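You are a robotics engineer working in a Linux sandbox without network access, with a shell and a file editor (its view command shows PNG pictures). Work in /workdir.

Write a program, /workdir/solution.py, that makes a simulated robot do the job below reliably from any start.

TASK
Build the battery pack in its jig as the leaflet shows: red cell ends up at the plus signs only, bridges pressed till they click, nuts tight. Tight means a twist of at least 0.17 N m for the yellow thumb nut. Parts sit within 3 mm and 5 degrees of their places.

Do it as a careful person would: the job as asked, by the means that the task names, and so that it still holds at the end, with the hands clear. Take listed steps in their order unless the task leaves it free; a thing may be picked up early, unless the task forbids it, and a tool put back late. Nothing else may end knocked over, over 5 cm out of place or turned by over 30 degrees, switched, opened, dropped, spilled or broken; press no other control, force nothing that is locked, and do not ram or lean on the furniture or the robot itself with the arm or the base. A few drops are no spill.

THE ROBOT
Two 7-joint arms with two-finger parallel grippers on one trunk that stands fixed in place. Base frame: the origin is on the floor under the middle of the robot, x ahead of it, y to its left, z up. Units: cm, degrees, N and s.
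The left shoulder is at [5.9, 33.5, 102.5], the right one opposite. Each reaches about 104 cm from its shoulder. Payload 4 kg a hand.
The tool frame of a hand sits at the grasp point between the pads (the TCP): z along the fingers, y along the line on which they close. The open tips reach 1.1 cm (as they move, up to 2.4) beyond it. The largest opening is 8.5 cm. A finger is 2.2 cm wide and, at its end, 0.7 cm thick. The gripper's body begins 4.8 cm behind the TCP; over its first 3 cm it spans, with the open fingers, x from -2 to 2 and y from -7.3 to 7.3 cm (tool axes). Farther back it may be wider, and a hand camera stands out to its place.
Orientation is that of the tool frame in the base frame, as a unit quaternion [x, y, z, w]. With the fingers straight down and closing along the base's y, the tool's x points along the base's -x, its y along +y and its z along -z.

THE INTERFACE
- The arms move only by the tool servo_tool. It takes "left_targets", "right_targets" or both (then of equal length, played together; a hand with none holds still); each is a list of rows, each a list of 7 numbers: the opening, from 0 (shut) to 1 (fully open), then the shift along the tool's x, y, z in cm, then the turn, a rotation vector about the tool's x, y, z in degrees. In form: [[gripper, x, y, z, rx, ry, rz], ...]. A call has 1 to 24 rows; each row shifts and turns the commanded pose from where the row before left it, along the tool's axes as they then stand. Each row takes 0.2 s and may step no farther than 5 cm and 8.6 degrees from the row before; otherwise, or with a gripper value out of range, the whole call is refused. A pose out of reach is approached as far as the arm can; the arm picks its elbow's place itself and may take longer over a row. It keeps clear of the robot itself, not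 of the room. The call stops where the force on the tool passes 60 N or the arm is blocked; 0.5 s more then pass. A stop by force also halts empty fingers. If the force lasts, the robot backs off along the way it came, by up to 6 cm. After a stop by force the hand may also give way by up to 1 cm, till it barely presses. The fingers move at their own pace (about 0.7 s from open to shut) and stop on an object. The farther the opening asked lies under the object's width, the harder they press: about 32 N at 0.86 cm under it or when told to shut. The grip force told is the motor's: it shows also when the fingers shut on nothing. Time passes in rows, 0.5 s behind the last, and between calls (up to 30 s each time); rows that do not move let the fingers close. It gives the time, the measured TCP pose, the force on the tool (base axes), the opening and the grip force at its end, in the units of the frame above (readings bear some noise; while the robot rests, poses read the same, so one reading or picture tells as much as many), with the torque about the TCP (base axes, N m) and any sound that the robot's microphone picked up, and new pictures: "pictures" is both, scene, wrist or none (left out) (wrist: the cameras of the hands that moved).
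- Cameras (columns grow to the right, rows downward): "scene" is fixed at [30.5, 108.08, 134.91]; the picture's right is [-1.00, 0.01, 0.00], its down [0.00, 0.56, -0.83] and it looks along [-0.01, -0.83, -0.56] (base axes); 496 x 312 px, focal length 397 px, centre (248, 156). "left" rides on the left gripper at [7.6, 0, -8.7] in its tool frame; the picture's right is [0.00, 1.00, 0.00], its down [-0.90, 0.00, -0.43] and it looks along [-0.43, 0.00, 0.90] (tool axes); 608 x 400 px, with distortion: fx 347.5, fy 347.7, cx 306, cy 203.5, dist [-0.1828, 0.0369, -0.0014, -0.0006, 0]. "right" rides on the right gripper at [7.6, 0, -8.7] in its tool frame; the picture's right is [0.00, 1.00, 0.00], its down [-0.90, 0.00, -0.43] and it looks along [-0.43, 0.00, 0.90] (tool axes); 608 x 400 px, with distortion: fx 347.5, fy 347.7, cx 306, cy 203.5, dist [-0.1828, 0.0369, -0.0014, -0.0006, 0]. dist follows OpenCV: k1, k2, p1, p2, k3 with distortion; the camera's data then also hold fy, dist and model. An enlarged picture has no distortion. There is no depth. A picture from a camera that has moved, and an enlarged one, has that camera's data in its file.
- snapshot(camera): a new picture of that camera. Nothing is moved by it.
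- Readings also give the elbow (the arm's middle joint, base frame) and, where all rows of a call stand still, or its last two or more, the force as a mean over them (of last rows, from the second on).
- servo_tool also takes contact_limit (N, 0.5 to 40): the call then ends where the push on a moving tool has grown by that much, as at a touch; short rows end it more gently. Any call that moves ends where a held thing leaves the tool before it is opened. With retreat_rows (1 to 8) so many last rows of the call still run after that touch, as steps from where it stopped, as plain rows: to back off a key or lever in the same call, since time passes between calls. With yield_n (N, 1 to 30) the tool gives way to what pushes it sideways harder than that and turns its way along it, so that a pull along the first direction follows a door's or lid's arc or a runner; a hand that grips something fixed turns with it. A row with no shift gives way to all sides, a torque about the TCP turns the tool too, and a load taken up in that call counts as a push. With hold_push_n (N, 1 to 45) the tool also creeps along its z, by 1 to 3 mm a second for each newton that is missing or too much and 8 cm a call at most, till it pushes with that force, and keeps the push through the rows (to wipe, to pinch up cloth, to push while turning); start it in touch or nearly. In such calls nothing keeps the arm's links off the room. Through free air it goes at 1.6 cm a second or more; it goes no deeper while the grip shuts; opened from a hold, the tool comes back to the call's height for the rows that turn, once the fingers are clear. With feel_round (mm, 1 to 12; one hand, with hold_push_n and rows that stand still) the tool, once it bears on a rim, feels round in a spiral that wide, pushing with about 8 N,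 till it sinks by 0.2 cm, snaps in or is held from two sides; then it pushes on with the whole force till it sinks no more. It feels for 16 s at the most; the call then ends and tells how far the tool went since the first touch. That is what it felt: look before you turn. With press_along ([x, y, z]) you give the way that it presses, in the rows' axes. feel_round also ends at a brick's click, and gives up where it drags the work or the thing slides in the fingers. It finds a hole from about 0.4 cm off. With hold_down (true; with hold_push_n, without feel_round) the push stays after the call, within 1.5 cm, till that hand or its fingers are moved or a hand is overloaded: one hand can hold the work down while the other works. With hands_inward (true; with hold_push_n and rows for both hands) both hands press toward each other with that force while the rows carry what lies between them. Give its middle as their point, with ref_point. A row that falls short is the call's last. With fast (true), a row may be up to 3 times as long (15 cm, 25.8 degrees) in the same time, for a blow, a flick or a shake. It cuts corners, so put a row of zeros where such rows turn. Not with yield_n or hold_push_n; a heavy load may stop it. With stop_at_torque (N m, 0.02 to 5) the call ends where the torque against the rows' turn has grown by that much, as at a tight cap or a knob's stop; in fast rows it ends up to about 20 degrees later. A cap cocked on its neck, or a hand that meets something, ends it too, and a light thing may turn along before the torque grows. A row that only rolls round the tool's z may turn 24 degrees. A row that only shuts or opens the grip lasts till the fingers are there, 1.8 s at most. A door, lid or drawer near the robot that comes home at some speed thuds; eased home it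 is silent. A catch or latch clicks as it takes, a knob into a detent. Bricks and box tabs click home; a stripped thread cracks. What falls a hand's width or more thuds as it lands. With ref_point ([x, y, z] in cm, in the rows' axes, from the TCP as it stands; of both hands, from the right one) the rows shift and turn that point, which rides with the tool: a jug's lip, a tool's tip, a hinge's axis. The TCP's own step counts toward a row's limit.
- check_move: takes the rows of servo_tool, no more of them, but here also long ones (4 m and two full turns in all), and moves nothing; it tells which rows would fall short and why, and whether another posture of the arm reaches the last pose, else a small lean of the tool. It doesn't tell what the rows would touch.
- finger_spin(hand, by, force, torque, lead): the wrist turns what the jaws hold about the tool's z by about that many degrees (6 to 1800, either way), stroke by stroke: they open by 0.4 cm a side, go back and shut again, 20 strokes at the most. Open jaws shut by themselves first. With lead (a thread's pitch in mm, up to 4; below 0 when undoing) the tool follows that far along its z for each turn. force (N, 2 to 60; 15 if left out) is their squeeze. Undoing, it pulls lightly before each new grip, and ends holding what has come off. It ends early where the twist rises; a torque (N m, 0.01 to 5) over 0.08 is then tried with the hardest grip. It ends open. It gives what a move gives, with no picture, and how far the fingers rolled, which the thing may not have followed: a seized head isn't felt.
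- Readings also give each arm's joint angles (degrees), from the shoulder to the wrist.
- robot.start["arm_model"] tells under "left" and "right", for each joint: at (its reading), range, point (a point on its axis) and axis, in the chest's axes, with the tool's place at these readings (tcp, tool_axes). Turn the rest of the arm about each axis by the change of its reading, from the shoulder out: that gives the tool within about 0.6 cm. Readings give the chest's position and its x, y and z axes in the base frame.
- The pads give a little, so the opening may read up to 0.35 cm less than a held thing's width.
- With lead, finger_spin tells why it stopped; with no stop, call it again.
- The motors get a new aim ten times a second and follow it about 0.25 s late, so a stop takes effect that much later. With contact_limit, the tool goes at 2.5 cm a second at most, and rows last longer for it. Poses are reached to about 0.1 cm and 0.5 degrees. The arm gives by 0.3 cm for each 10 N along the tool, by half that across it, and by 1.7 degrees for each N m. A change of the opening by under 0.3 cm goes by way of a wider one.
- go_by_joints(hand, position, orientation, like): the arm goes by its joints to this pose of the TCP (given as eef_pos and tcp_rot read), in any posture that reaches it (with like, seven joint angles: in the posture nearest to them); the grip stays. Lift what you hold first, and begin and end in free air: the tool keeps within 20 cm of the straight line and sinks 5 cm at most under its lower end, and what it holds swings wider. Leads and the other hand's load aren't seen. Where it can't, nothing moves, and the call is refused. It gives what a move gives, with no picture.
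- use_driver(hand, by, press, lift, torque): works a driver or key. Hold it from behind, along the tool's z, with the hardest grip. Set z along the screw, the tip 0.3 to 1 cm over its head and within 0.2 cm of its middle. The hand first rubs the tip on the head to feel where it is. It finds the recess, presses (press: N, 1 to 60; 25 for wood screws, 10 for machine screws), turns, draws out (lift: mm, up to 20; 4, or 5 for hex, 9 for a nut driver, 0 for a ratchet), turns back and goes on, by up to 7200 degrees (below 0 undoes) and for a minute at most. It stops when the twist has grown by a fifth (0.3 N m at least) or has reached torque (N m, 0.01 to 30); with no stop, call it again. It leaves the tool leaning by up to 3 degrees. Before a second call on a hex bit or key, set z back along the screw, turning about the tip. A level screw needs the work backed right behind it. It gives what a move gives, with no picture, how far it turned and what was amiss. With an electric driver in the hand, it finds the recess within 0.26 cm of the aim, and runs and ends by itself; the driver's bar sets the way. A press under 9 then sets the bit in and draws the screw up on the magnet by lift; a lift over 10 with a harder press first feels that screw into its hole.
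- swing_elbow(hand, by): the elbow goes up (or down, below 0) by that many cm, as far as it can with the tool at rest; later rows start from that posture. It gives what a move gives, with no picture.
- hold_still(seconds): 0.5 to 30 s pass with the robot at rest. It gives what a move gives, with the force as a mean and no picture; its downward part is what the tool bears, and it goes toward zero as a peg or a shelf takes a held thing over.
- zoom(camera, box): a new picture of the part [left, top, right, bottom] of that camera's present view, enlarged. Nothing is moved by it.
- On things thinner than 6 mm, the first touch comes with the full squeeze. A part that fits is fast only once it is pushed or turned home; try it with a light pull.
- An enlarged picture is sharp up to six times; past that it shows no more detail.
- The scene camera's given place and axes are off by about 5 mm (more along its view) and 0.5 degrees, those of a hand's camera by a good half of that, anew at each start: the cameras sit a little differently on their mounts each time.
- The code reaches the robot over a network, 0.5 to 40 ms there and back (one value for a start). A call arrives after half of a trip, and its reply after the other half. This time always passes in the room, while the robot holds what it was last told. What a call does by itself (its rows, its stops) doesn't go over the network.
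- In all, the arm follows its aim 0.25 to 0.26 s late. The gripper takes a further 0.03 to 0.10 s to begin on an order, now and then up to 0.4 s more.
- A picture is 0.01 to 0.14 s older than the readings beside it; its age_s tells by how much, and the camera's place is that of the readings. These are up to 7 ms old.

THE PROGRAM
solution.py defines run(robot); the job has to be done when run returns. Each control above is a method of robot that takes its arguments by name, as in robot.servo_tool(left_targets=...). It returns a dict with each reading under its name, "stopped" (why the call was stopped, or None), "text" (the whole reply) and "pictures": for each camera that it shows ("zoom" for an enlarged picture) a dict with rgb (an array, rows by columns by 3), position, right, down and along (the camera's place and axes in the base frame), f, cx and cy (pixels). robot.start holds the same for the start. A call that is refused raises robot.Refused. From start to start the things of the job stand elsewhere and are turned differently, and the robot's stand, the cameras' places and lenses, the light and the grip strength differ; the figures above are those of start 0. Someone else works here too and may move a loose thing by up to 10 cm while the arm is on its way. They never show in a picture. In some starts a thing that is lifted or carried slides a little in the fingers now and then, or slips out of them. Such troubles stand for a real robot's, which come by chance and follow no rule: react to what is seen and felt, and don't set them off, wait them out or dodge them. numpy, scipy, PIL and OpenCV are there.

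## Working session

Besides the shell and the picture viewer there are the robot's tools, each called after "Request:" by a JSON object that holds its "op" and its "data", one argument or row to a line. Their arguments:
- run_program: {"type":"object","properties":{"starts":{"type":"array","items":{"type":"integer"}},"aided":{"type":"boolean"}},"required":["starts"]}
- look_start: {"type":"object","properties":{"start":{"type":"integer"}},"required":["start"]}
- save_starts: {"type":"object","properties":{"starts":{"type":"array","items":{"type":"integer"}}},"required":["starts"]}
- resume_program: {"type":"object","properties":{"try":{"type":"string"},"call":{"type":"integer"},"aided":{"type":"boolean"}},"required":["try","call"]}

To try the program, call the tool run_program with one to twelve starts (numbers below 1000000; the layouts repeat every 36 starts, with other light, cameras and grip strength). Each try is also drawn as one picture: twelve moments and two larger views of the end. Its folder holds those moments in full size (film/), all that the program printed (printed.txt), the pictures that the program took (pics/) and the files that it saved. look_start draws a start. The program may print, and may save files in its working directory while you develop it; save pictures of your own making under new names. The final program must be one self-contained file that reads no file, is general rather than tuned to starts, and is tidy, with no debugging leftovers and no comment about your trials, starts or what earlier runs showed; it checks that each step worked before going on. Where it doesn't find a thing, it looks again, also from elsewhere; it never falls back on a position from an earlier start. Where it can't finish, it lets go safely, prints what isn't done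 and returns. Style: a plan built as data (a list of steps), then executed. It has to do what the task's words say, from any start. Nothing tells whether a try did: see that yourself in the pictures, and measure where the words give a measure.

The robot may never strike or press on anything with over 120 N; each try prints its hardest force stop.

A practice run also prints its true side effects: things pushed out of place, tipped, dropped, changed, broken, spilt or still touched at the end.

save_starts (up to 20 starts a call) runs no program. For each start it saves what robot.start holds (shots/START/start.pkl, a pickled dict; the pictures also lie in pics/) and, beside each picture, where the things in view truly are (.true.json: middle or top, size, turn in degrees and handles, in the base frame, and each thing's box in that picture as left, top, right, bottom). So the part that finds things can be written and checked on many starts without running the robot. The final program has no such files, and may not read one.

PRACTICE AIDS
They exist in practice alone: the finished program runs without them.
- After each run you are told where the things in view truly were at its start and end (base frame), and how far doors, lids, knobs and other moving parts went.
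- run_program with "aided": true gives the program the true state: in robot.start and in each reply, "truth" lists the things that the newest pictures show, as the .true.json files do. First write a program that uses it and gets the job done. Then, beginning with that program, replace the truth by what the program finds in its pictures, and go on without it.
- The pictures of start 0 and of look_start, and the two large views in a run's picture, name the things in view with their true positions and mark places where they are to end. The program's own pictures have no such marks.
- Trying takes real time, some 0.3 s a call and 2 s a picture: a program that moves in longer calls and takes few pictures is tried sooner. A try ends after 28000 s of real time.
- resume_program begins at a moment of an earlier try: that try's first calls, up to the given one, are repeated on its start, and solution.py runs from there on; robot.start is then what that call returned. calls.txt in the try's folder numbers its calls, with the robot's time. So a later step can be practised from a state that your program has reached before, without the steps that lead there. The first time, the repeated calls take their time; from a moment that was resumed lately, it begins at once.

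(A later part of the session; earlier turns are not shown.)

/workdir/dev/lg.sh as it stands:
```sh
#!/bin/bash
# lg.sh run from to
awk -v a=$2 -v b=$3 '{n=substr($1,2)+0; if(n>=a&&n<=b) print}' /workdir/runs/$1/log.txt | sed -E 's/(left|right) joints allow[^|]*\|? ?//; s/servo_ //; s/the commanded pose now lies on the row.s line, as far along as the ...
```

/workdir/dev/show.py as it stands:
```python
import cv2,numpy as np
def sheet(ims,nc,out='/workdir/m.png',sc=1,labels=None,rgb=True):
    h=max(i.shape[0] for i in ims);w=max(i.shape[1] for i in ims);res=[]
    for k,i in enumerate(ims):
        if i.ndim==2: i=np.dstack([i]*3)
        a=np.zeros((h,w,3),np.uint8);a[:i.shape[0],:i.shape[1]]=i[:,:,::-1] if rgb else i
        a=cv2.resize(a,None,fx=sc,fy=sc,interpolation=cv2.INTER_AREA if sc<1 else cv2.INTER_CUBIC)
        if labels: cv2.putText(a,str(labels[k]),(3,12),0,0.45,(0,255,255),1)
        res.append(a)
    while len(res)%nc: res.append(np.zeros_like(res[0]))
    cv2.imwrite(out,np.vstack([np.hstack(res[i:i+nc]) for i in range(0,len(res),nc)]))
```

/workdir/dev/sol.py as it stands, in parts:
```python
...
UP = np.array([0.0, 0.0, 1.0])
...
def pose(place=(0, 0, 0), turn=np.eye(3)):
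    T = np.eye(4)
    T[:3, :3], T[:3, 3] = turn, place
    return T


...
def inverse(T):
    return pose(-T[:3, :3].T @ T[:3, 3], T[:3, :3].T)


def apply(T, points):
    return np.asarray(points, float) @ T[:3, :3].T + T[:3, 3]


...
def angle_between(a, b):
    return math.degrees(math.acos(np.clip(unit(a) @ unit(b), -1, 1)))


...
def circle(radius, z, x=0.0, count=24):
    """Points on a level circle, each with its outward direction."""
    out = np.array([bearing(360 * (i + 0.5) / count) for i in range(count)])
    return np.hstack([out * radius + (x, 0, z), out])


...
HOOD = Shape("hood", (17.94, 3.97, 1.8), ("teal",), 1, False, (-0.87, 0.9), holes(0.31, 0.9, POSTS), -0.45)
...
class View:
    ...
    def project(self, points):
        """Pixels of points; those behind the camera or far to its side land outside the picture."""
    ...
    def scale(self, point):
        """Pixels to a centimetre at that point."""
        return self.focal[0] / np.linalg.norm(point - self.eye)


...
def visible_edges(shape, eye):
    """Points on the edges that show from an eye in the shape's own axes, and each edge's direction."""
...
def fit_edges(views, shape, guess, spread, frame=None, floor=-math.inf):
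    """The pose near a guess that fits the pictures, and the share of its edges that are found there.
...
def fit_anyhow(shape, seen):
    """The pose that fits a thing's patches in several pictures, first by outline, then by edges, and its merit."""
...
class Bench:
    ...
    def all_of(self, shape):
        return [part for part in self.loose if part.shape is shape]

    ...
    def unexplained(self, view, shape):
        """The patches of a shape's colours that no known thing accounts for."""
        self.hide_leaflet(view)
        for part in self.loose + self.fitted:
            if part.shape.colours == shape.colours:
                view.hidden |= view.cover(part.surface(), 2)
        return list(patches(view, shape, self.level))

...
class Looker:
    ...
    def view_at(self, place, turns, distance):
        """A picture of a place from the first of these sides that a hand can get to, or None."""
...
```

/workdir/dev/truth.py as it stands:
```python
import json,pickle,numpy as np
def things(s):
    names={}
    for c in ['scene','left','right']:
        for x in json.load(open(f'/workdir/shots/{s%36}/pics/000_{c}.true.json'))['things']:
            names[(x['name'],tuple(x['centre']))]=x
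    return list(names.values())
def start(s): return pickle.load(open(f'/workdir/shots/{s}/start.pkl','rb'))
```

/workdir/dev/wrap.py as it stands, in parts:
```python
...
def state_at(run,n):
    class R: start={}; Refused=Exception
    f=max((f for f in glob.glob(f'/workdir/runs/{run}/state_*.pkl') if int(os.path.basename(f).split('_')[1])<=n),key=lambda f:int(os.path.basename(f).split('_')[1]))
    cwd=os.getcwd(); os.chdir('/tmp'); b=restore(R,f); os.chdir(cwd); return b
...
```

```bash
cd /workdir && dev/lg.sh 023_start127 578 607 | cut -c1-170 | grep -v 'snapshot'; cat > /tmp/t2.py <<'E'
import sys; sys.path.insert(0,'/workdir/dev')
from straytest import *
def study(run,c,ns,sh,G0):
    b=state_at(run,ns[0]); vs=[view_at(run,n)[0] for n in ns]
    seen=[p for v in vs for p in b.bench.unexplained(v,sh) if np.linalg.norm(p.middle-v.project(c))/v.scale(c)<4]
    T,m=fit_anyhow(sh,seen); print(len(seen),T[:3,3],'tilt',angle_between(T[:3,2],UP),m)
    U,e=fit_edges(vs,sh,G0,(0.5,0.5,0.5,20,20,20)); print(U[:3,3],angle_between(U[:3,2],UP),e)
    return vs,T,U
if __name__=='__main__':
    c=np.array([59.0,-21.1,74.9])
    vs,T,U=study('023_start127',c,[573,576,579,582],NUT,pose(c,END_OVER_END))
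    def crop2(v,X):
        R=int(v.scale(c)*1.8); m=v.project(c); size=300
        im=cv2.resize(cv2.getRectSubPix(v.rgb,(2*R,2*R),tuple(m)),(size,size),interpolation=cv2.INTER_CUBIC)
        if X is not None:
            for q in v.project(apply(X,visible_edges(NUT,apply(inverse(X),v.eye))[0])): cv2.circle(im,tuple(np.rint((q-m+R)*size/2/R-0.5).astype(int)),1,(0,255,255),-1)
        return im
    sheet([crop2(v,X) for X in (None,T,U) for v in vs],4)
E
python3 /tmp/t2.py
```

```text
[580 862s] recover>hunt>examine>views_round>view_at>travel r 12 [57.39,-18.36,88.82] F [-0.7,0.2,-0.2] g 8.53 0.0 
[582 862s] AFTER DROP nut [ 65.14 -19.06 86.64] [( nut,[59.0,-21.1,74.9],85.0,180),( nut,[67.1,2.7,85.3],56.0,0)] lacks 0
[583 864s] approach>travel r 5 [59.07,-21.03,82.86] F [-0.4,0.2,-0.2] g 3.49 0.1 
[586 868s] approach r 3 {cl: 6} [59.02,-20.94,79.1] F [0.0,0.2,-0.4] g 3.49 0.1 
[589 870s] take r 2 [58.98,-20.89,78.61] F [0.3,0.4,-0.4] g 3.49 0.0 
[590 871s] take r 4 {cl: 4} [59.0,-20.87,77.11] F [-0.3,0.4,0.8] g 3.49 0.0 
[591 872s] take>grip r 1 [59.0,-20.88,77.14] F [0.6,0.1,1.2] g 2.28 32.2 
[592 874s] take r 3 [59.0,-20.9,79.65] F [1.2,0.4,0.0] g 2.28 31.9 
[593 877s] put>travel r 13 [55.98,-8.37,89.97] F [-0.7,-0.5,0.3] g 2.28 31.7 
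[595 878s] LOAD slid nut pitch 0 fit [ 0. 0.02 -0.12] turn -0.0 e 0.76 true [ 0.23 0. -0.07] 180
[595 878s] LOAD full nut pitch 0 fit [-0.04 0.01 -0.02] turn 9.0 e 0.77 true [ 0.23 0. -0.07] 180
[596 879s] put r 3 {cl: 4} [55.98,-8.45,88.79] F [0.7,0.0,0.6] g 2.28 31.3 
[597 880s] put r 2 {cl: 4} [55.89,-8.44,88.29] F [0.0,0.1,-0.7] g 2.28 31.6 
[598 881s] put r 7 {cl: 4} [55.9,-8.41,88.04] F [-0.6,0.5,-0.2] g 2.28 31.6 stopped in row 4 : TOUCH; 
[599 884s] put r 3 {hold_push_n: 8,feel_round: 3} [55.92,-8.35,86.95] F [-0.7,1.2,0.4] g 2.28 31.5 the right tool went since the first touch: [-0.01,0.05,-1.08] | stopped
[600 885s] let_go>grip r 1 [55.92,-8.36,86.95] F [-0.1,0.7,-0.3] g 3.36 0.1 
[601 886s] let_go r 3 [55.93,-8.35,88.89] F [-1.0,0.5,0.0] g 3.36 0.1 
[603 887s] SEATED 0.79 [-0.03 0.17 -0.58]
[603 887s] DONE 12 real 1156 [[12,44,-28,75,21,66,79],[-14,19,48,83,-14,84,16]]
[604 888s] withdraw>recover>grip r 1 [55.92,-8.36,88.9] F [0.6,0.1,0.0] g 4.28 0.0 
[605 889s] withdraw>recover r 3 [55.99,-8.39,94.96] F [-0.3,0.0,0.1] g 4.28 0.0 
[606 894s] withdraw>travel r 23 [35.04,-64.12,108.01] F [-0.8,-0.8,-0.7] g 4.28 0.0 
[607 895s] withdraw>travel l 1 [35.15,64.01,107.96] F [-0.1,-0.4,-0.3] g 5.02 0.1 
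[607 895s] DONE withdraw real 1165 [[-35,16,16,82,-4,83,6],[-14,19,48,83,-14,84,15]]
4 [ 59.06 -21.08  74.72] tilt 0.6592878680696203 0.8553783746458044
[ 59.05 -21.09  74.96] 177.93657017651284 0.8491066694259644
```

View /workdir/m.png

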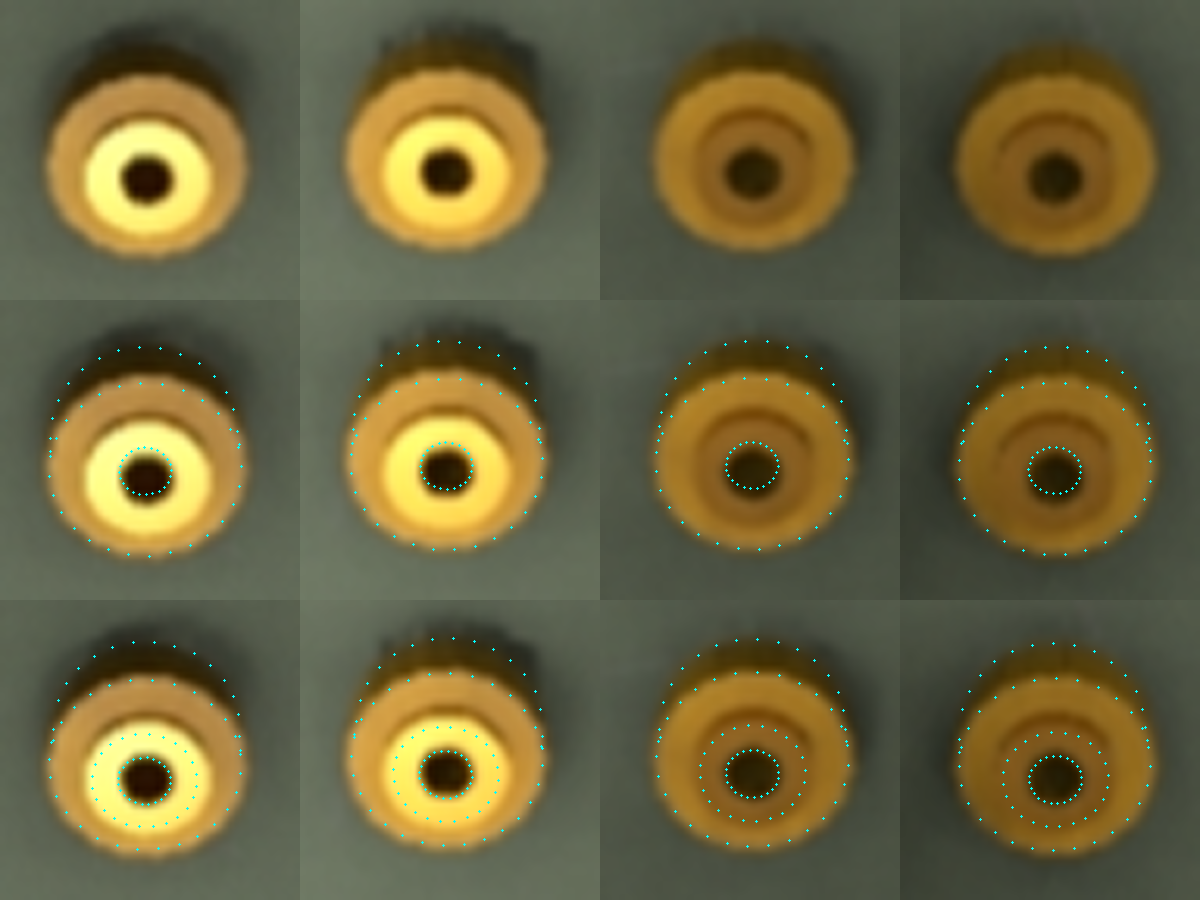

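```bash
cd /workdir && cat > /tmp/t3.py <<'E'
import sys; sys.path.insert(0,'/tmp')
from t2 import *
c=np.array([59.0,-21.1,74.9])
vs,T,U=study('023_start127',c,[573,576,579,582],NUT,pose(c,END_OVER_END))
for r in (0.62,0.66,0.7,0.74):
  for h in (0.27,0.3):
    S=replace(NUT,marks=(circle(h,0.7),circle(h,-0.7),circle(r,-0.7)))
    T,e=fit_edges(vs,S,U,(0.5,0.5,0.5,20,20,20)); print(r,h,T[:3,3],round(e,3))
E
python3 /tmp/t3.py; dev/lg.sh 023_start106 116 290 | grep -v snapshot | cut -c1-140 | awk 'NR<4 || /examine|AFTER|approach|take>grip/' | head -40; grep AFTER runs/023_start106/log.txt | head -1 | cut -c1-400; python3 - <<'E'
import sys; sys.path.insert(0,'/workdir/dev')
from straytest import *
ims=[view_at('023_start93',n)[0].rgb for n in (253,256,259,262)]
sheet(ims,2)
E
```

```text
4 [ 59.06 -21.08  74.72] tilt 0.6592878680696203 0.8553783746458044
[ 59.05 -21.09  74.96] 177.93657017651284 0.8491066694259644
0.62 0.27 [ 59.05 -21.09  74.99] 0.889
0.62 0.3 [ 59.05 -21.09  74.96] 0.9
0.66 0.27 [ 59.05 -21.09  74.98] 0.951
0.66 0.3 [ 59.05 -21.09  74.96] 0.968
0.7 0.27 [ 59.06 -21.09  74.96] 0.966
0.7 0.3 [ 59.05 -21.08  74.95] 0.968
0.74 0.27 [ 59.06 -21.09  74.96] 0.961
0.74 0.3 [ 59.05 -21.09  74.94] 0.951
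[116 182s] put>travel l 20 [60.49,-3.99,87.36] F [0.0,-0.2,-1.1] g 0.01 28.5 the held thing left the tool; the commanded pose is now the mea
[116 182s] PRINT Trouble: the cell slipped out of the fingers.
[116 182s] TROUBLE the cell slipped out of the fingers
[123 195s] recover>hunt>examine>views_round>view_at>travel l 15 [57.2,-5.61,89.52] F [-0.4,-0.8,0.0] g 8.5 0.0 
[126 199s] recover>hunt>examine>views_round>view_at>travel l 12 [61.04,-6.19,89.44] F [0.3,0.1,0.5] g 8.5 0.1 
[129 203s] recover>hunt>examine>views_round>view_at>travel l 10 [62.8,-3.41,89.56] F [0.1,-0.4,-0.3] g 8.5 0.2 
[132 207s] recover>hunt>examine>views_round>view_at>travel l 12 [60.29,-0.28,89.5] F [-0.3,-0.3,0.0] g 8.5 0.1 
[191 304s] recover>hunt>examine>views_round>view_at>travel r 7 [58.21,-4.08,89.58] F [0.0,0.0,0.1] g 8.51 0.1 
[194 309s] recover>hunt>examine>views_round>view_at>travel r 12 [60.69,-0.97,89.55] F [0.1,0.0,0.2] g 8.51 0.0 
[197 312s] recover>hunt>examine>views_round>view_at>travel r 10 [58.53,1.79,89.5] F [-0.7,0.0,0.0] g 8.51 0.1 
[200 316s] recover>hunt>examine>views_round>view_at>travel r 12 [54.87,0.88,89.56] F [-0.2,-0.1,0.7] g 8.51 0.0 
[233 375s] AFTER DROP cell [60.49 -3.99 87.36] [(cell,[55.5,-8.8,78.5],-165.0,0),(cell,[64.7,18.7,77.8],-135.0,180),(cell,[62.0,-2.3,78.5],-
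[234 378s] approach>stock>hunt>tour>view_at>travel r 15 [65.14,-2.83,98.15] F [-0.2,0.0,0.1] g 8.51 0.1 
[237 383s] approach>stock>hunt>tour>view_at>travel r 7 [57.16,-23.06,97.9] F [-0.3,-0.4,0.3] g 8.51 0.0 
[240 388s] approach>stock>hunt>examine>views_round>view_at>travel r 13 [60.64,-4.88,89.53] F [-0.2,-0.5,-0.1] g 8.51 0.0 
[243 392s] approach>stock>hunt>examine>views_round>view_at>travel r 12 [62.95,-1.79,89.52] F [0.0,0.7,0.3] g 8.51 0.1 
[246 396s] approach>stock>hunt>examine>views_round>view_at>travel r 10 [61.04,0.97,89.5] F [0.3,0.5,-0.4] g 8.51 0.1 
[249 400s] approach>stock>hunt>examine>views_round>view_at>travel r 12 [57.34,0.15,89.6] F [0.4,0.7,-0.8] g 8.51 0.0 
[252 416s] approach>travel r 15 [60.7,-4.4,89.23] F [0.1,-0.6,-0.1] g 3.08 0.1 
[255 419s] approach r 3 {cl: 6} [60.55,-4.19,85.24] F [-0.3,-1.2,0.1] g 3.08 0.0 
[260 424s] take>grip r 1 [60.53,-4.12,82.28] F [1.9,-2.5,0.7] g 1.86 34.9 
[270 439s] approach>travel r 4 [51.96,0.07,88.15] F [-0.1,-0.1,0.0] g 3.09 0.1 
[273 443s] approach r 3 {cl: 6} [51.99,-0.12,84.07] F [-0.6,0.3,-0.2] g 3.09 0.1 
[278 448s] take>grip r 1 [52.08,-0.03,81.06] F [0.3,-0.8,0.2] g 1.78 35.0 
[290 470s] approach>travel>travel r 21 [34.88,-63.94,107.58] F [0.2,0.9,-0.1] g 2.89 0.1 
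[233 375s] AFTER DROP cell [60.49 -3.99 87.36] [('cell', [55.5, -8.8, 78.5], -165.0, 0), ('cell', [64.7, 18.7, 77.8], -135.0, 180), ('cell', [62.0, -2.3, 78.5], -169.0, 0), ('cell', [60.7, 14.8, 77.8], -135.0, 180), ('cell', [58.8, -5.5, 78.5], 95.0, 0), ('cell', [60.4, -3.9, 78.5], -124.0, 180)] lacks 1
```

View /workdir/m.png

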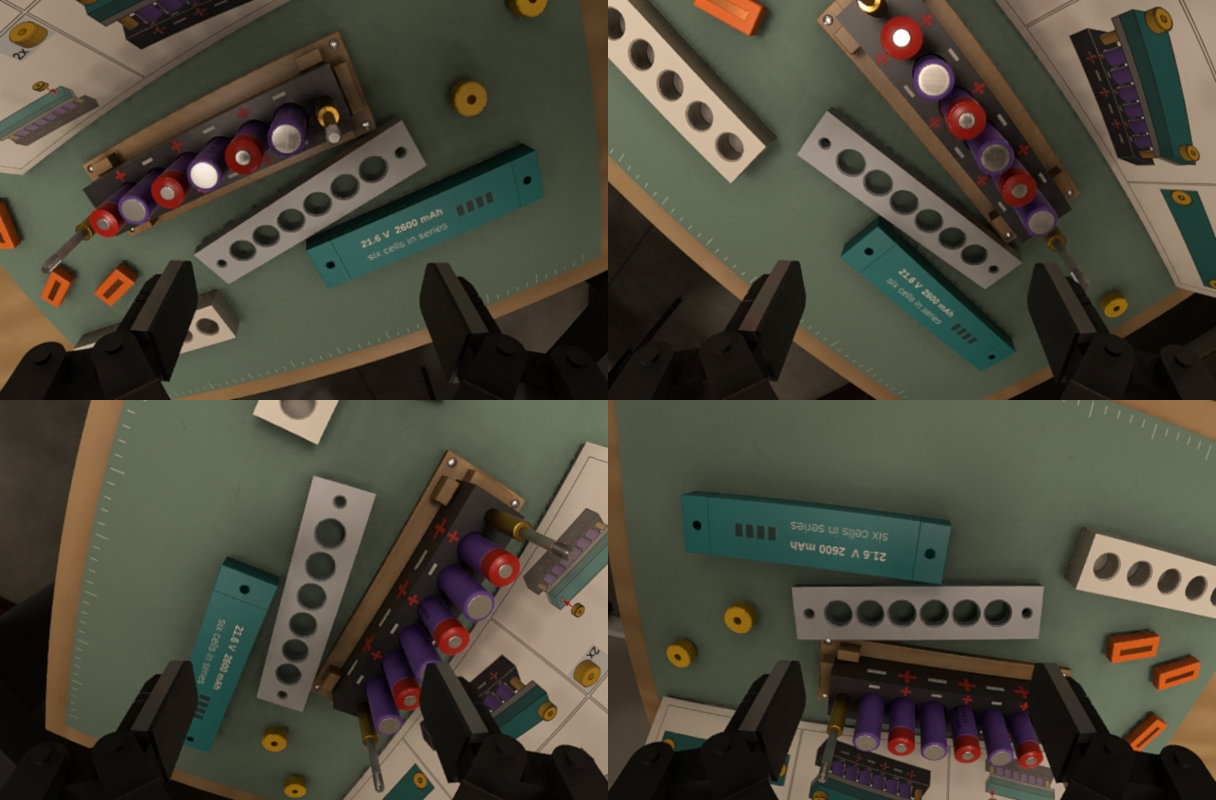

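```bash
cd /workdir && python3 - <<'E'
import sys; sys.path.insert(0,'/workdir/dev')
from straytest import *
ims=[view_at('023_start121',n)[0].rgb for n in (600,606)]+[view_at('023_start105',n)[0].rgb for n in (435,441)]
sheet(ims,2)
for r,n in (('023_start121',624),('023_start105',459)):
    b=state_at(r,n); print([(p.place,angle_between(p.pose[:3,2],UP)) for p in b.bench.all_of(HOOD)])
E
ls runs/023_start121/state* runs/023_start105/state* | grep trouble | tr '\n' ' '; cat dev/wrap.py | grep -n "def dev_resume" -A4
```

```text
[(array([52.54,  3.48, 75.17]), 179.70504884226054)]
[(array([ 61.43, -12.47,  76.28]), 89.90991981983295)]
runs/023_start105/state_104_trouble.pkl runs/023_start105/state_271_trouble.pkl runs/023_start105/state_358_trouble.pkl runs/023_start105/state_426_trouble.pkl runs/023_start105/state_459_trouble.pkl runs/023_start105/state_476_trouble.pkl runs/023_start105/state_493_trouble.pkl runs/023_start105/state_510_trouble.pkl runs/023_start105/state_54_trouble.pkl runs/023_start121/state_143_trouble.pkl runs/023_start121/state_230_trouble.pkl runs/023_start121/state_299_trouble.pkl runs/023_start121/state_346_trouble.pkl runs/023_start121/state_496_trouble.pkl runs/023_start121/state_591_trouble.pkl runs/023_start121/state_624_trouble.pkl runs/023_start121/state_641_trouble.pkl runs/023_start121/state_658_trouble.pkl runs/023_start121/state_675_trouble.pkl runs/023_start121/state_95_trouble.pkl 94:def dev_resume(robot,path,first):
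95-    f=restore(robot,path); px=f.robot
96-    sol.print=lambda *a: (px.log('PRINT',*a), print(str(a[0])[:70]))
97-    return f
98-def view_at(run,n):
```

View /workdir/m.png

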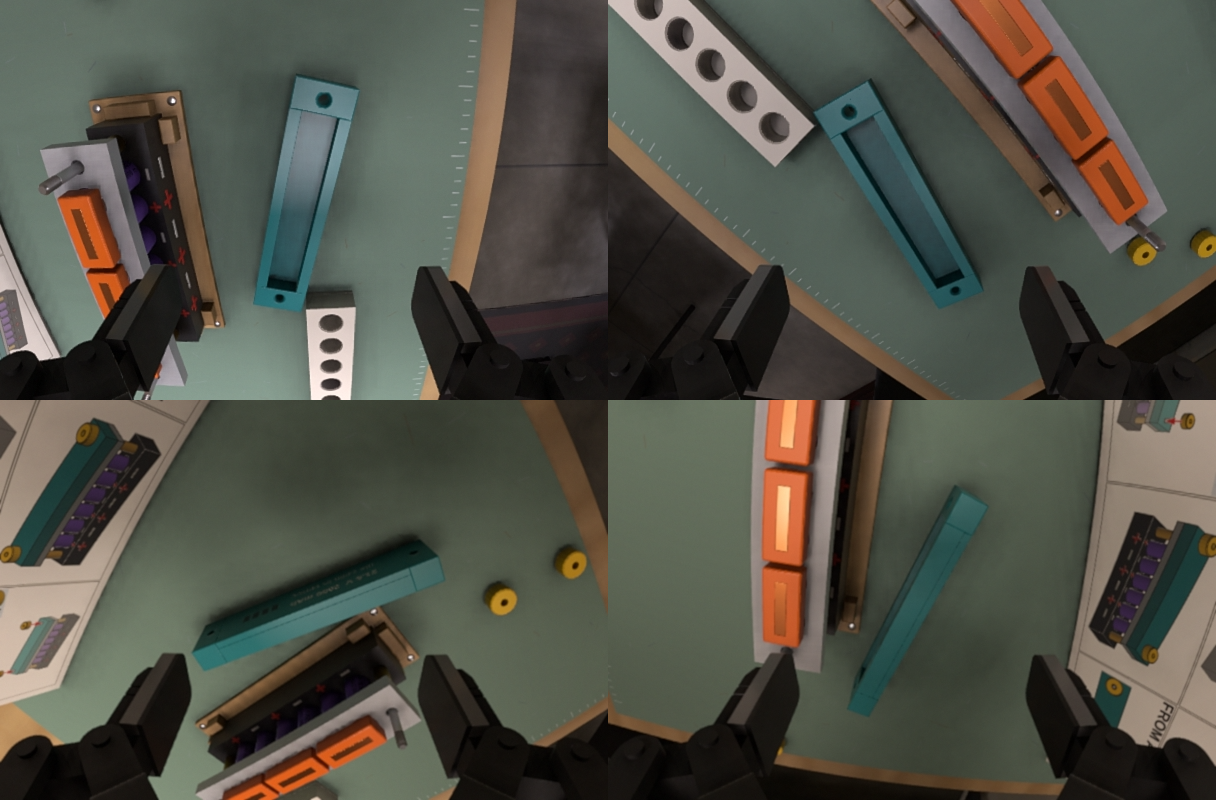

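```bash
cd /workdir; ls; ls dev src; wc -l src/*.py
```

```text
build.sh
dev
layouts.png
m.png
m2.png
pics
reach.py
runs
sheet.py
sheet_left.png
sheet_scene.png
shots
solution.py
src
start0
summ.py
summ2.py
t.py
dev:
__pycache__
cal.py
dropexp.py
droptest.py
ed.py
final_v1.py
gate.py
gate2.py
geo.py
lg.sh
lint.py
loadtest.py
mont.py
movetest.py
plantest.py
plantest2.py
show.py
sol.py
solution_dev.py
straytest.py
sumd.sh
sumr.sh
tlib.py
truth.py
wrap.py
xlib.py

src:
00_head.py
10_math.py
15_parts.py
20_view.py
30_arm.py
32_hand.py
40_fit.py
41_spot.py
42_base.py
43_stray.py
50_bench.py
60_choose.py
70_looking.py
80_building.py
85_nuts.py
90_plan.py
   11 src/00_head.py
  123 src/10_math.py
   90 src/15_parts.py
  114 src/20_view.py
  191 src/30_arm.py
   58 src/32_hand.py
  106 src/40_fit.py
  120 src/41_spot.py
   72 src/42_base.py
   71 src/43_stray.py
  172 src/50_bench.py
  195 src/60_choose.py
  197 src/70_looking.py
  197 src/80_building.py
   88 src/85_nuts.py
   56 src/90_plan.py
 1861 total
```

```bash
cd /workdir; cat src/00_head.py src/10_math.py src/15_parts.py src/20_view.py
```

```text
"""Builds the six-cell battery pack in its jig. Units: cm, degrees, N, s."""

import itertools
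import math
from dataclasses import dataclass, replace
from functools import cached_property

import cv2
import numpy as np
from scipy.optimize import least_squares
from scipy.spatial.transform import Rotation

# ---------------------------------------------------------------- poses

UP = np.array([0.0, 0.0, 1.0])
FINGERS_DOWN = np.diag([-1.0, 1.0, -1.0])


class Trouble(Exception):
    """A step did not go as planned; it may be tried again."""


class Dropped(Trouble):
    """A part has fallen near some place."""

    def __init__(self, shape, place, how="slipped out of the fingers"):
        super().__init__(f"the {shape.name} {how}")
        self.shape, self.place = shape, place


class FellShort(Trouble):
    """An arm did not get to where it was sent."""

    def __init__(self, arm, why):
        super().__init__(f"the {arm.side} hand fell short: {why}")
        self.arm = arm


def unit(v):
    v = np.asarray(v, float)
    return v / np.maximum(np.linalg.norm(v, axis=-1, keepdims=True), 1e-9)


def rot(vector):
    """The matrix of a rotation vector in degrees."""
    return cv2.Rodrigues(np.radians(np.asarray(vector, float)))[0]


def rotvec(matrix):
    return Rotation.from_matrix(matrix).as_rotvec(degrees=True)


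def pose(place=(0, 0, 0), turn=np.eye(3)):
    T = np.eye(4)
    T[:3, :3], T[:3, 3] = turn, place
    return T


def flat(x, y, z, yaw=0.0):
    return pose((x, y, z), rot(UP * yaw))


def shifted(T, by):
    return pose(T[:3, 3] + by, T[:3, :3])


def inverse(T):
    return pose(-T[:3, :3].T @ T[:3, 3], T[:3, :3].T)


def apply(T, points):
    return np.asarray(points, float) @ T[:3, :3].T + T[:3, 3]


def turned(T, vector, about):
    """T turned by a rotation vector about a point, both in the base frame."""
    R = rot(vector)
    return pose(about + R @ (T[:3, 3] - about), R @ T[:3, :3])


def heading(v):
    return math.degrees(math.atan2(v[1], v[0]))


def bearing(degrees):
    return np.array([math.cos(math.radians(degrees)), math.sin(math.radians(degrees)), 0.0])


def wrap(angle, period=360.0):
    return (angle + period / 2) % period - period / 2


def angle_between(a, b):
    return math.degrees(math.acos(np.clip(unit(a) @ unit(b), -1, 1)))


def turn_between(A, B):
    return math.degrees(math.acos(np.clip((np.sum(A[:3, :3] * B[:3, :3]) - 1) / 2, -1, 1)))


def between(A, B, share):
    vector = rotvec(B[:3, :3] @ A[:3, :3].T)
    return pose(A[:3, 3] + (B - A)[:3, 3] * share, rot(vector * share) @ A[:3, :3])


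def line(A, B, step, turn=4.0):
    """Poses from A to B, without A, at most a step and a turn apart."""
    count = max(math.ceil(np.linalg.norm((B - A)[:3, 3]) / step), math.ceil(turn_between(A, B) / turn), 1)
    return [between(A, B, (i + 1) / count) for i in range(count)]


def swing(a, b):
    """The shortest rotation vector that takes direction a to direction b."""
    return unit(np.cross(a, b)) * angle_between(a, b)


def gap_xy(a, b):
    return float(np.hypot(a[0] - b[0], a[1] - b[1]))


def upright(T):
    """Whether its z points up or down rather than sideways."""
    return abs(T[2, 2]) > 0.7


def squared(T):
    """T, turned by the least that makes one of its axes stand plumb."""
    axis = T[:3, np.abs(T[2, :3]).argmax()]
    return turned(T, swing(axis * np.sign(axis[2]), UP), T[:3, 3])


def tool_turn(yaw, pitch=0.0):
    """Fingers down, the camera opposite to yaw; a pitch above 0 lifts the camera's side."""
    return rot(UP * yaw) @ FINGERS_DOWN @ rot((0, pitch, 0))

# ---------------------------------------------------------------- the things, as measured

PITCH = 2.3
POCKETS = PITCH * (np.arange(6) - 2.5)
POSTS = np.array([-7.9, 7.9])
RACK_HOLES = 2.8 * (np.arange(6) - 2.5)
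PLUS = np.arange(6) % 2 == 0
SIGN_Y, SIGN_Z = 1.55, 3.65
POST_TIP, SLEEVE_TOP, RACK_FLOOR, MAT_THICKNESS = 10.9, 7.0, 0.4, 0.2


def circle(radius, z, x=0.0, count=24):
    """Points on a level circle, each with its outward direction."""
    out = np.array([bearing(360 * (i + 0.5) / count) for i in range(count)])
    return np.hstack([out * radius + (x, 0, z), out])


def rectangle(length, width, z, step=0.4):
    """Points on a level rectangle, each with its outward direction."""
    def spread(size):
        count = max(round(size / step), 2)
        return (np.arange(count) + 0.5) * size / count - size / 2
    return np.array([(x, s * width / 2, z, 0, s, 0) for s in (-1, 1) for x in spread(length)]
                    + [(s * length / 2, y, z, s, 0, 0) for s in (-1, 1) for y in spread(width)])


def grid(*axes):
    return np.array(list(itertools.product(*map(np.atleast_1d, axes))), float)


@dataclass(eq=False)
class Shape:
    """A kind of thing. Its axes sit in its middle, z up as it stands; a cell's z points to its red end."""
    name: str
    size: tuple
    colours: tuple
    count: int = 1
    round: bool = False
    body: tuple = None       # the heights between which its outline holds
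    marks: tuple = ()        # holes and prints on its end faces
    grip_z: float = 0.0      # how far down the pads come
    side: tuple = None       # the turn that lays it on its side

    def extent(self, turn):
        """Its size along the table's axes when it is turned so."""
        return np.abs(turn[:3, :3]) @ self.size

    def rim(self, z, step=0.4):
        length, width, _ = self.size
        return circle(width / 2, z, count=round(7 / step)) if self.round else rectangle(length, width, z, step)

    @cached_property
    def spins(self):
        """The turns about its z that leave it looking the same."""
        return [flat(0, 0, 0, yaw) for yaw in (range(0, 360, 15) if self.round else (0, 180))]

    @cached_property
    def corners(self):
        """Points whose hull is its outline from any side."""
        x, y, _ = np.array(self.size) / 2
        low, high = self.body
        body = [circle(y, z)[:, :3] if self.round else grid((-x, x), (-y, y), z) for z in (low, high)]
        return np.vstack(body + [mark[::2, :3] for mark in self.marks if not low <= mark[0, 2] <= high])

    @cached_property
    def surface(self):
        length, width, height = self.size
        step = 0.45 if length < 9 else 0.7
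        top = grid(np.arange(step - length / 2, length / 2 - step / 2, step), (-width / 5, width / 5), height / 2)
        levels = np.linspace(-height / 2, height / 2, math.ceil(height / step) + 1)
        return np.vstack([top, *(self.rim(z, step)[:, :3] for z in levels)])


def holes(radius, z, places):
    return tuple(circle(radius, z, x) for x in places)


CELL = Shape("cell", (1.78, 1.78, 6.5), ("purple", "red"), 6, True, (-3.21, 3.15),
             (circle(0.37, 3.25), circle(0.69, -3.25)), 1.2, (0, 90, 0))
SPACER = Shape("spacer", (18.0, 4.0, 1.0), ("pale",), 1, False, (-0.5, 0.5),
               holes(0.96, 0.5, POCKETS) + holes(0.34, 0.5, POSTS), -0.25)
BRIDGE = Shape("bridge", (4.25, 1.94, 1.5), ("orange",), 3, False, (-0.34, 0.63),
               (rectangle(3.0, 0.56, 0.75, 0.3), *holes(0.72, -0.65, (-1.15, 1.15))), -0.1, (90, 0, 0))
HOOD = Shape("hood", (17.94, 3.97, 1.8), ("teal",), 1, False, (-0.87, 0.9), holes(0.31, 0.9, POSTS), -0.45)
NUT = Shape("nut", (2.21, 2.21, 1.4), ("yellow",), 2, True, (-0.34, 0.7),
            (circle(0.3, 0.7), circle(0.3, -0.7), circle(0.6, -0.7)), -0.35, (0, 90, 0))
RACK = Shape("rack", (17.4, 4.0, 2.0), ("pale",), 1, False, (-1.0, 1.0), holes(1.02, 1.0, RACK_HOLES))
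BASE = Shape("base", (18.0, 4.0, SIGN_Z), ("dark",))
JIG = Shape("jig", (21.0, 6.6, 2.2), ("wood",))

# ---------------------------------------------------------------- pictures

PIXEL_MIDDLE = 0.5
MAT_RGB = np.array([0.80, 1.0, 0.88])
# hue from, hue to, least saturation, most saturation, least and most brightness against the mat's
COLOURS = {
    "mat": [(105, 170, 0.11, 0.36, 0.35, 2.0)],
    "wood": [(22, 44, 0.25, 0.56, 0.6, 9.0)],
    "purple": [(235, 300, 0.25, 1.0, 0.15, 9.0)],
    "red": [(325, 370, 0.28, 1.0, 0.25, 9.0)],
    "orange": [(10, 27, 0.52, 1.0, 0.3, 9.0), (10, 32, 0.62, 1.0, 0.3, 9.0), (10, 24, 0.4, 1.0, 1.5, 9.0)],
    "yellow": [(35, 58, 0.55, 1.0, 0.3, 9.0), (41, 58, 0.35, 1.0, 1.5, 9.0)],
    "teal": [(170, 200, 0.33, 1.0, 0.2, 9.0), (174, 205, 0.15, 1.0, 0.9, 9.0)],
    "pale": [(0, 360, 0.0, 0.15, 1.0, 9.0)],
    "dark": [(0, 360, 0.0, 0.6, 0.0, 0.68)],
}


class View:
    """A picture with its camera, whose place is corrected by the mount's known error."""

    def __init__(self, picture, error=np.zeros(6), mat=None):
        self.rgb = picture["rgb"]
        self.size = self.rgb.shape[1], self.rgb.shape[0]
        u, _, vt = np.linalg.svd(np.array([picture["right"], picture["down"], picture["along"]], float).T)
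        self.given = pose(picture["position"], u @ vt)
        self.focal = np.array([picture["f"], picture.get("fy", picture["f"])], float)
        self.centre = np.array([picture["cx"], picture["cy"]], float) - PIXEL_MIDDLE
        self.dist = np.array(picture.get("dist", np.zeros(5)), float)
        self.correct(error)
        self.hidden = np.zeros(self.rgb.shape[:2], bool)
        smooth = cv2.GaussianBlur(self.rgb.astype(np.float32) / 255, (0, 0), 0.7)
        self.mat = self.mat_colour(smooth, mat)
        self.even = smooth * (MAT_RGB / self.mat).astype(np.float32)
        self.hsv = cv2.cvtColor(self.even, cv2.COLOR_RGB2HSV)
        self.masks = {}

    @staticmethod
    def mat_colour(smooth, usual):
        """The green mat's colour in this picture: the measure of its brightness and colour cast."""
        pixels = smooth[::4, ::4]
        hue, saturation, value = cv2.split(cv2.cvtColor(np.ascontiguousarray(pixels), cv2.COLOR_RGB2HSV))
        green = (hue > 65) & (hue < 162) & (saturation > 0.1) & (saturation < 0.36) & (value > 0.18)
        if green.mean() > 0.05:
            return np.median(pixels[green], axis=0)
        return np.array([0.34, 0.4, 0.33]) if usual is None else usual

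    def correct(self, error):
        self.camera = self.given @ pose(error[:3], rot(error[3:]))
        self.eye = self.camera[:3, 3]

    def mask(self, colours):
        if colours not in self.masks:
            hue, saturation, value = cv2.split(self.hsv)
            found = np.zeros(hue.shape, bool)
            for first, last, grey, full, dim, bright in sum((COLOURS[name] for name in colours), []):
                found |= (((hue - first) % 360 <= last - first) & (saturation >= grey) & (saturation <= full)
                          & (value >= dim) & (value <= bright))
            self.masks[colours] = found
        return self.masks[colours]

    def test(self, points, colours):
        """For each point: whether it is in sight, and whether one of the colours shows there."""
        pixels = self.project(points)
        index = np.clip(np.rint(pixels), 0, np.array(self.size) - 1).astype(int)
        seen = self.shows(pixels)
        return seen, seen & self.mask(colours)[index[..., 1], index[..., 0]]

    def project(self, points):
        """Pixels of points; those behind the camera or far to its side land outside the picture."""
        local = (np.asarray(points, float) - self.eye) @ self.camera[:3, :3]
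        depth = np.maximum(local[..., 2], np.maximum(np.hypot(local[..., 0], local[..., 1]) / 2.0, 1e-3))
        x, y = local[..., 0] / depth, local[..., 1] / depth
        k1, k2, p1, p2, k3 = self.dist
        r2 = x * x + y * y
        bulge = 1 + r2 * (k1 + r2 * (k2 + r2 * k3))
        bent = np.stack([x * bulge + 2 * p1 * x * y + p2 * (r2 + 2 * x * x),
                         y * bulge + p1 * (r2 + 2 * y * y) + 2 * p2 * x * y], -1)
        return bent * self.focal + self.centre

    def ground(self, pixels, z):
        """Where the rays of pixels meet the level z."""
        lens = np.array([[self.focal[0], 0, self.centre[0]], [0, self.focal[1], self.centre[1]], [0, 0, 1]])
        level = cv2.undistortPointsIter(np.array(pixels, float).reshape(-1, 1, 2), lens, self.dist, None, None,
                                        (cv2.TERM_CRITERIA_COUNT, 15, 0)).reshape(-1, 2)
        rays = np.column_stack([level, np.ones(len(level))]) @ self.camera[:3, :3].T
        return self.eye + rays * ((z - self.eye[2]) / np.minimum(rays[:, 2], -0.02))[:, None]

    def sample(self, image, pixels):
        grid = np.asarray(pixels, np.float32)
        rows = grid.reshape(-1, grid.shape[-2], 2)
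        found = cv2.remap(image, rows, None, cv2.INTER_LINEAR, borderMode=cv2.BORDER_REPLICATE)
        return found.reshape(grid.shape[:-1] + image.shape[2:])

    def shows(self, pixels, border=2):
        pixels = np.asarray(pixels)
        inside = ((pixels >= border) & (pixels <= np.array(self.size) - 1 - border)).all(-1)
        index = np.clip(np.rint(pixels), 0, np.array(self.size) - 1).astype(int)
        return inside & ~self.hidden[index[..., 1], index[..., 0]]

    def cover(self, points, margin=0):
        """The part of the picture that the hull of the points covers."""
        covered = np.zeros(self.hidden.shape, np.uint8)
        ahead = points[(points - self.eye) @ self.camera[:3, 2] > 0.5]
        if len(ahead) > 2:
            hull = cv2.convexHull(np.rint(self.project(ahead)).astype(np.int32))
            cv2.fillConvexPoly(covered, hull, 1)
            cv2.polylines(covered, [hull], True, 1, 2 * margin + 1)
        return covered > 0

    def scale(self, point):
        """Pixels to a centimetre at that point."""
        return self.focal[0] / np.linalg.norm(point - self.eye)
```

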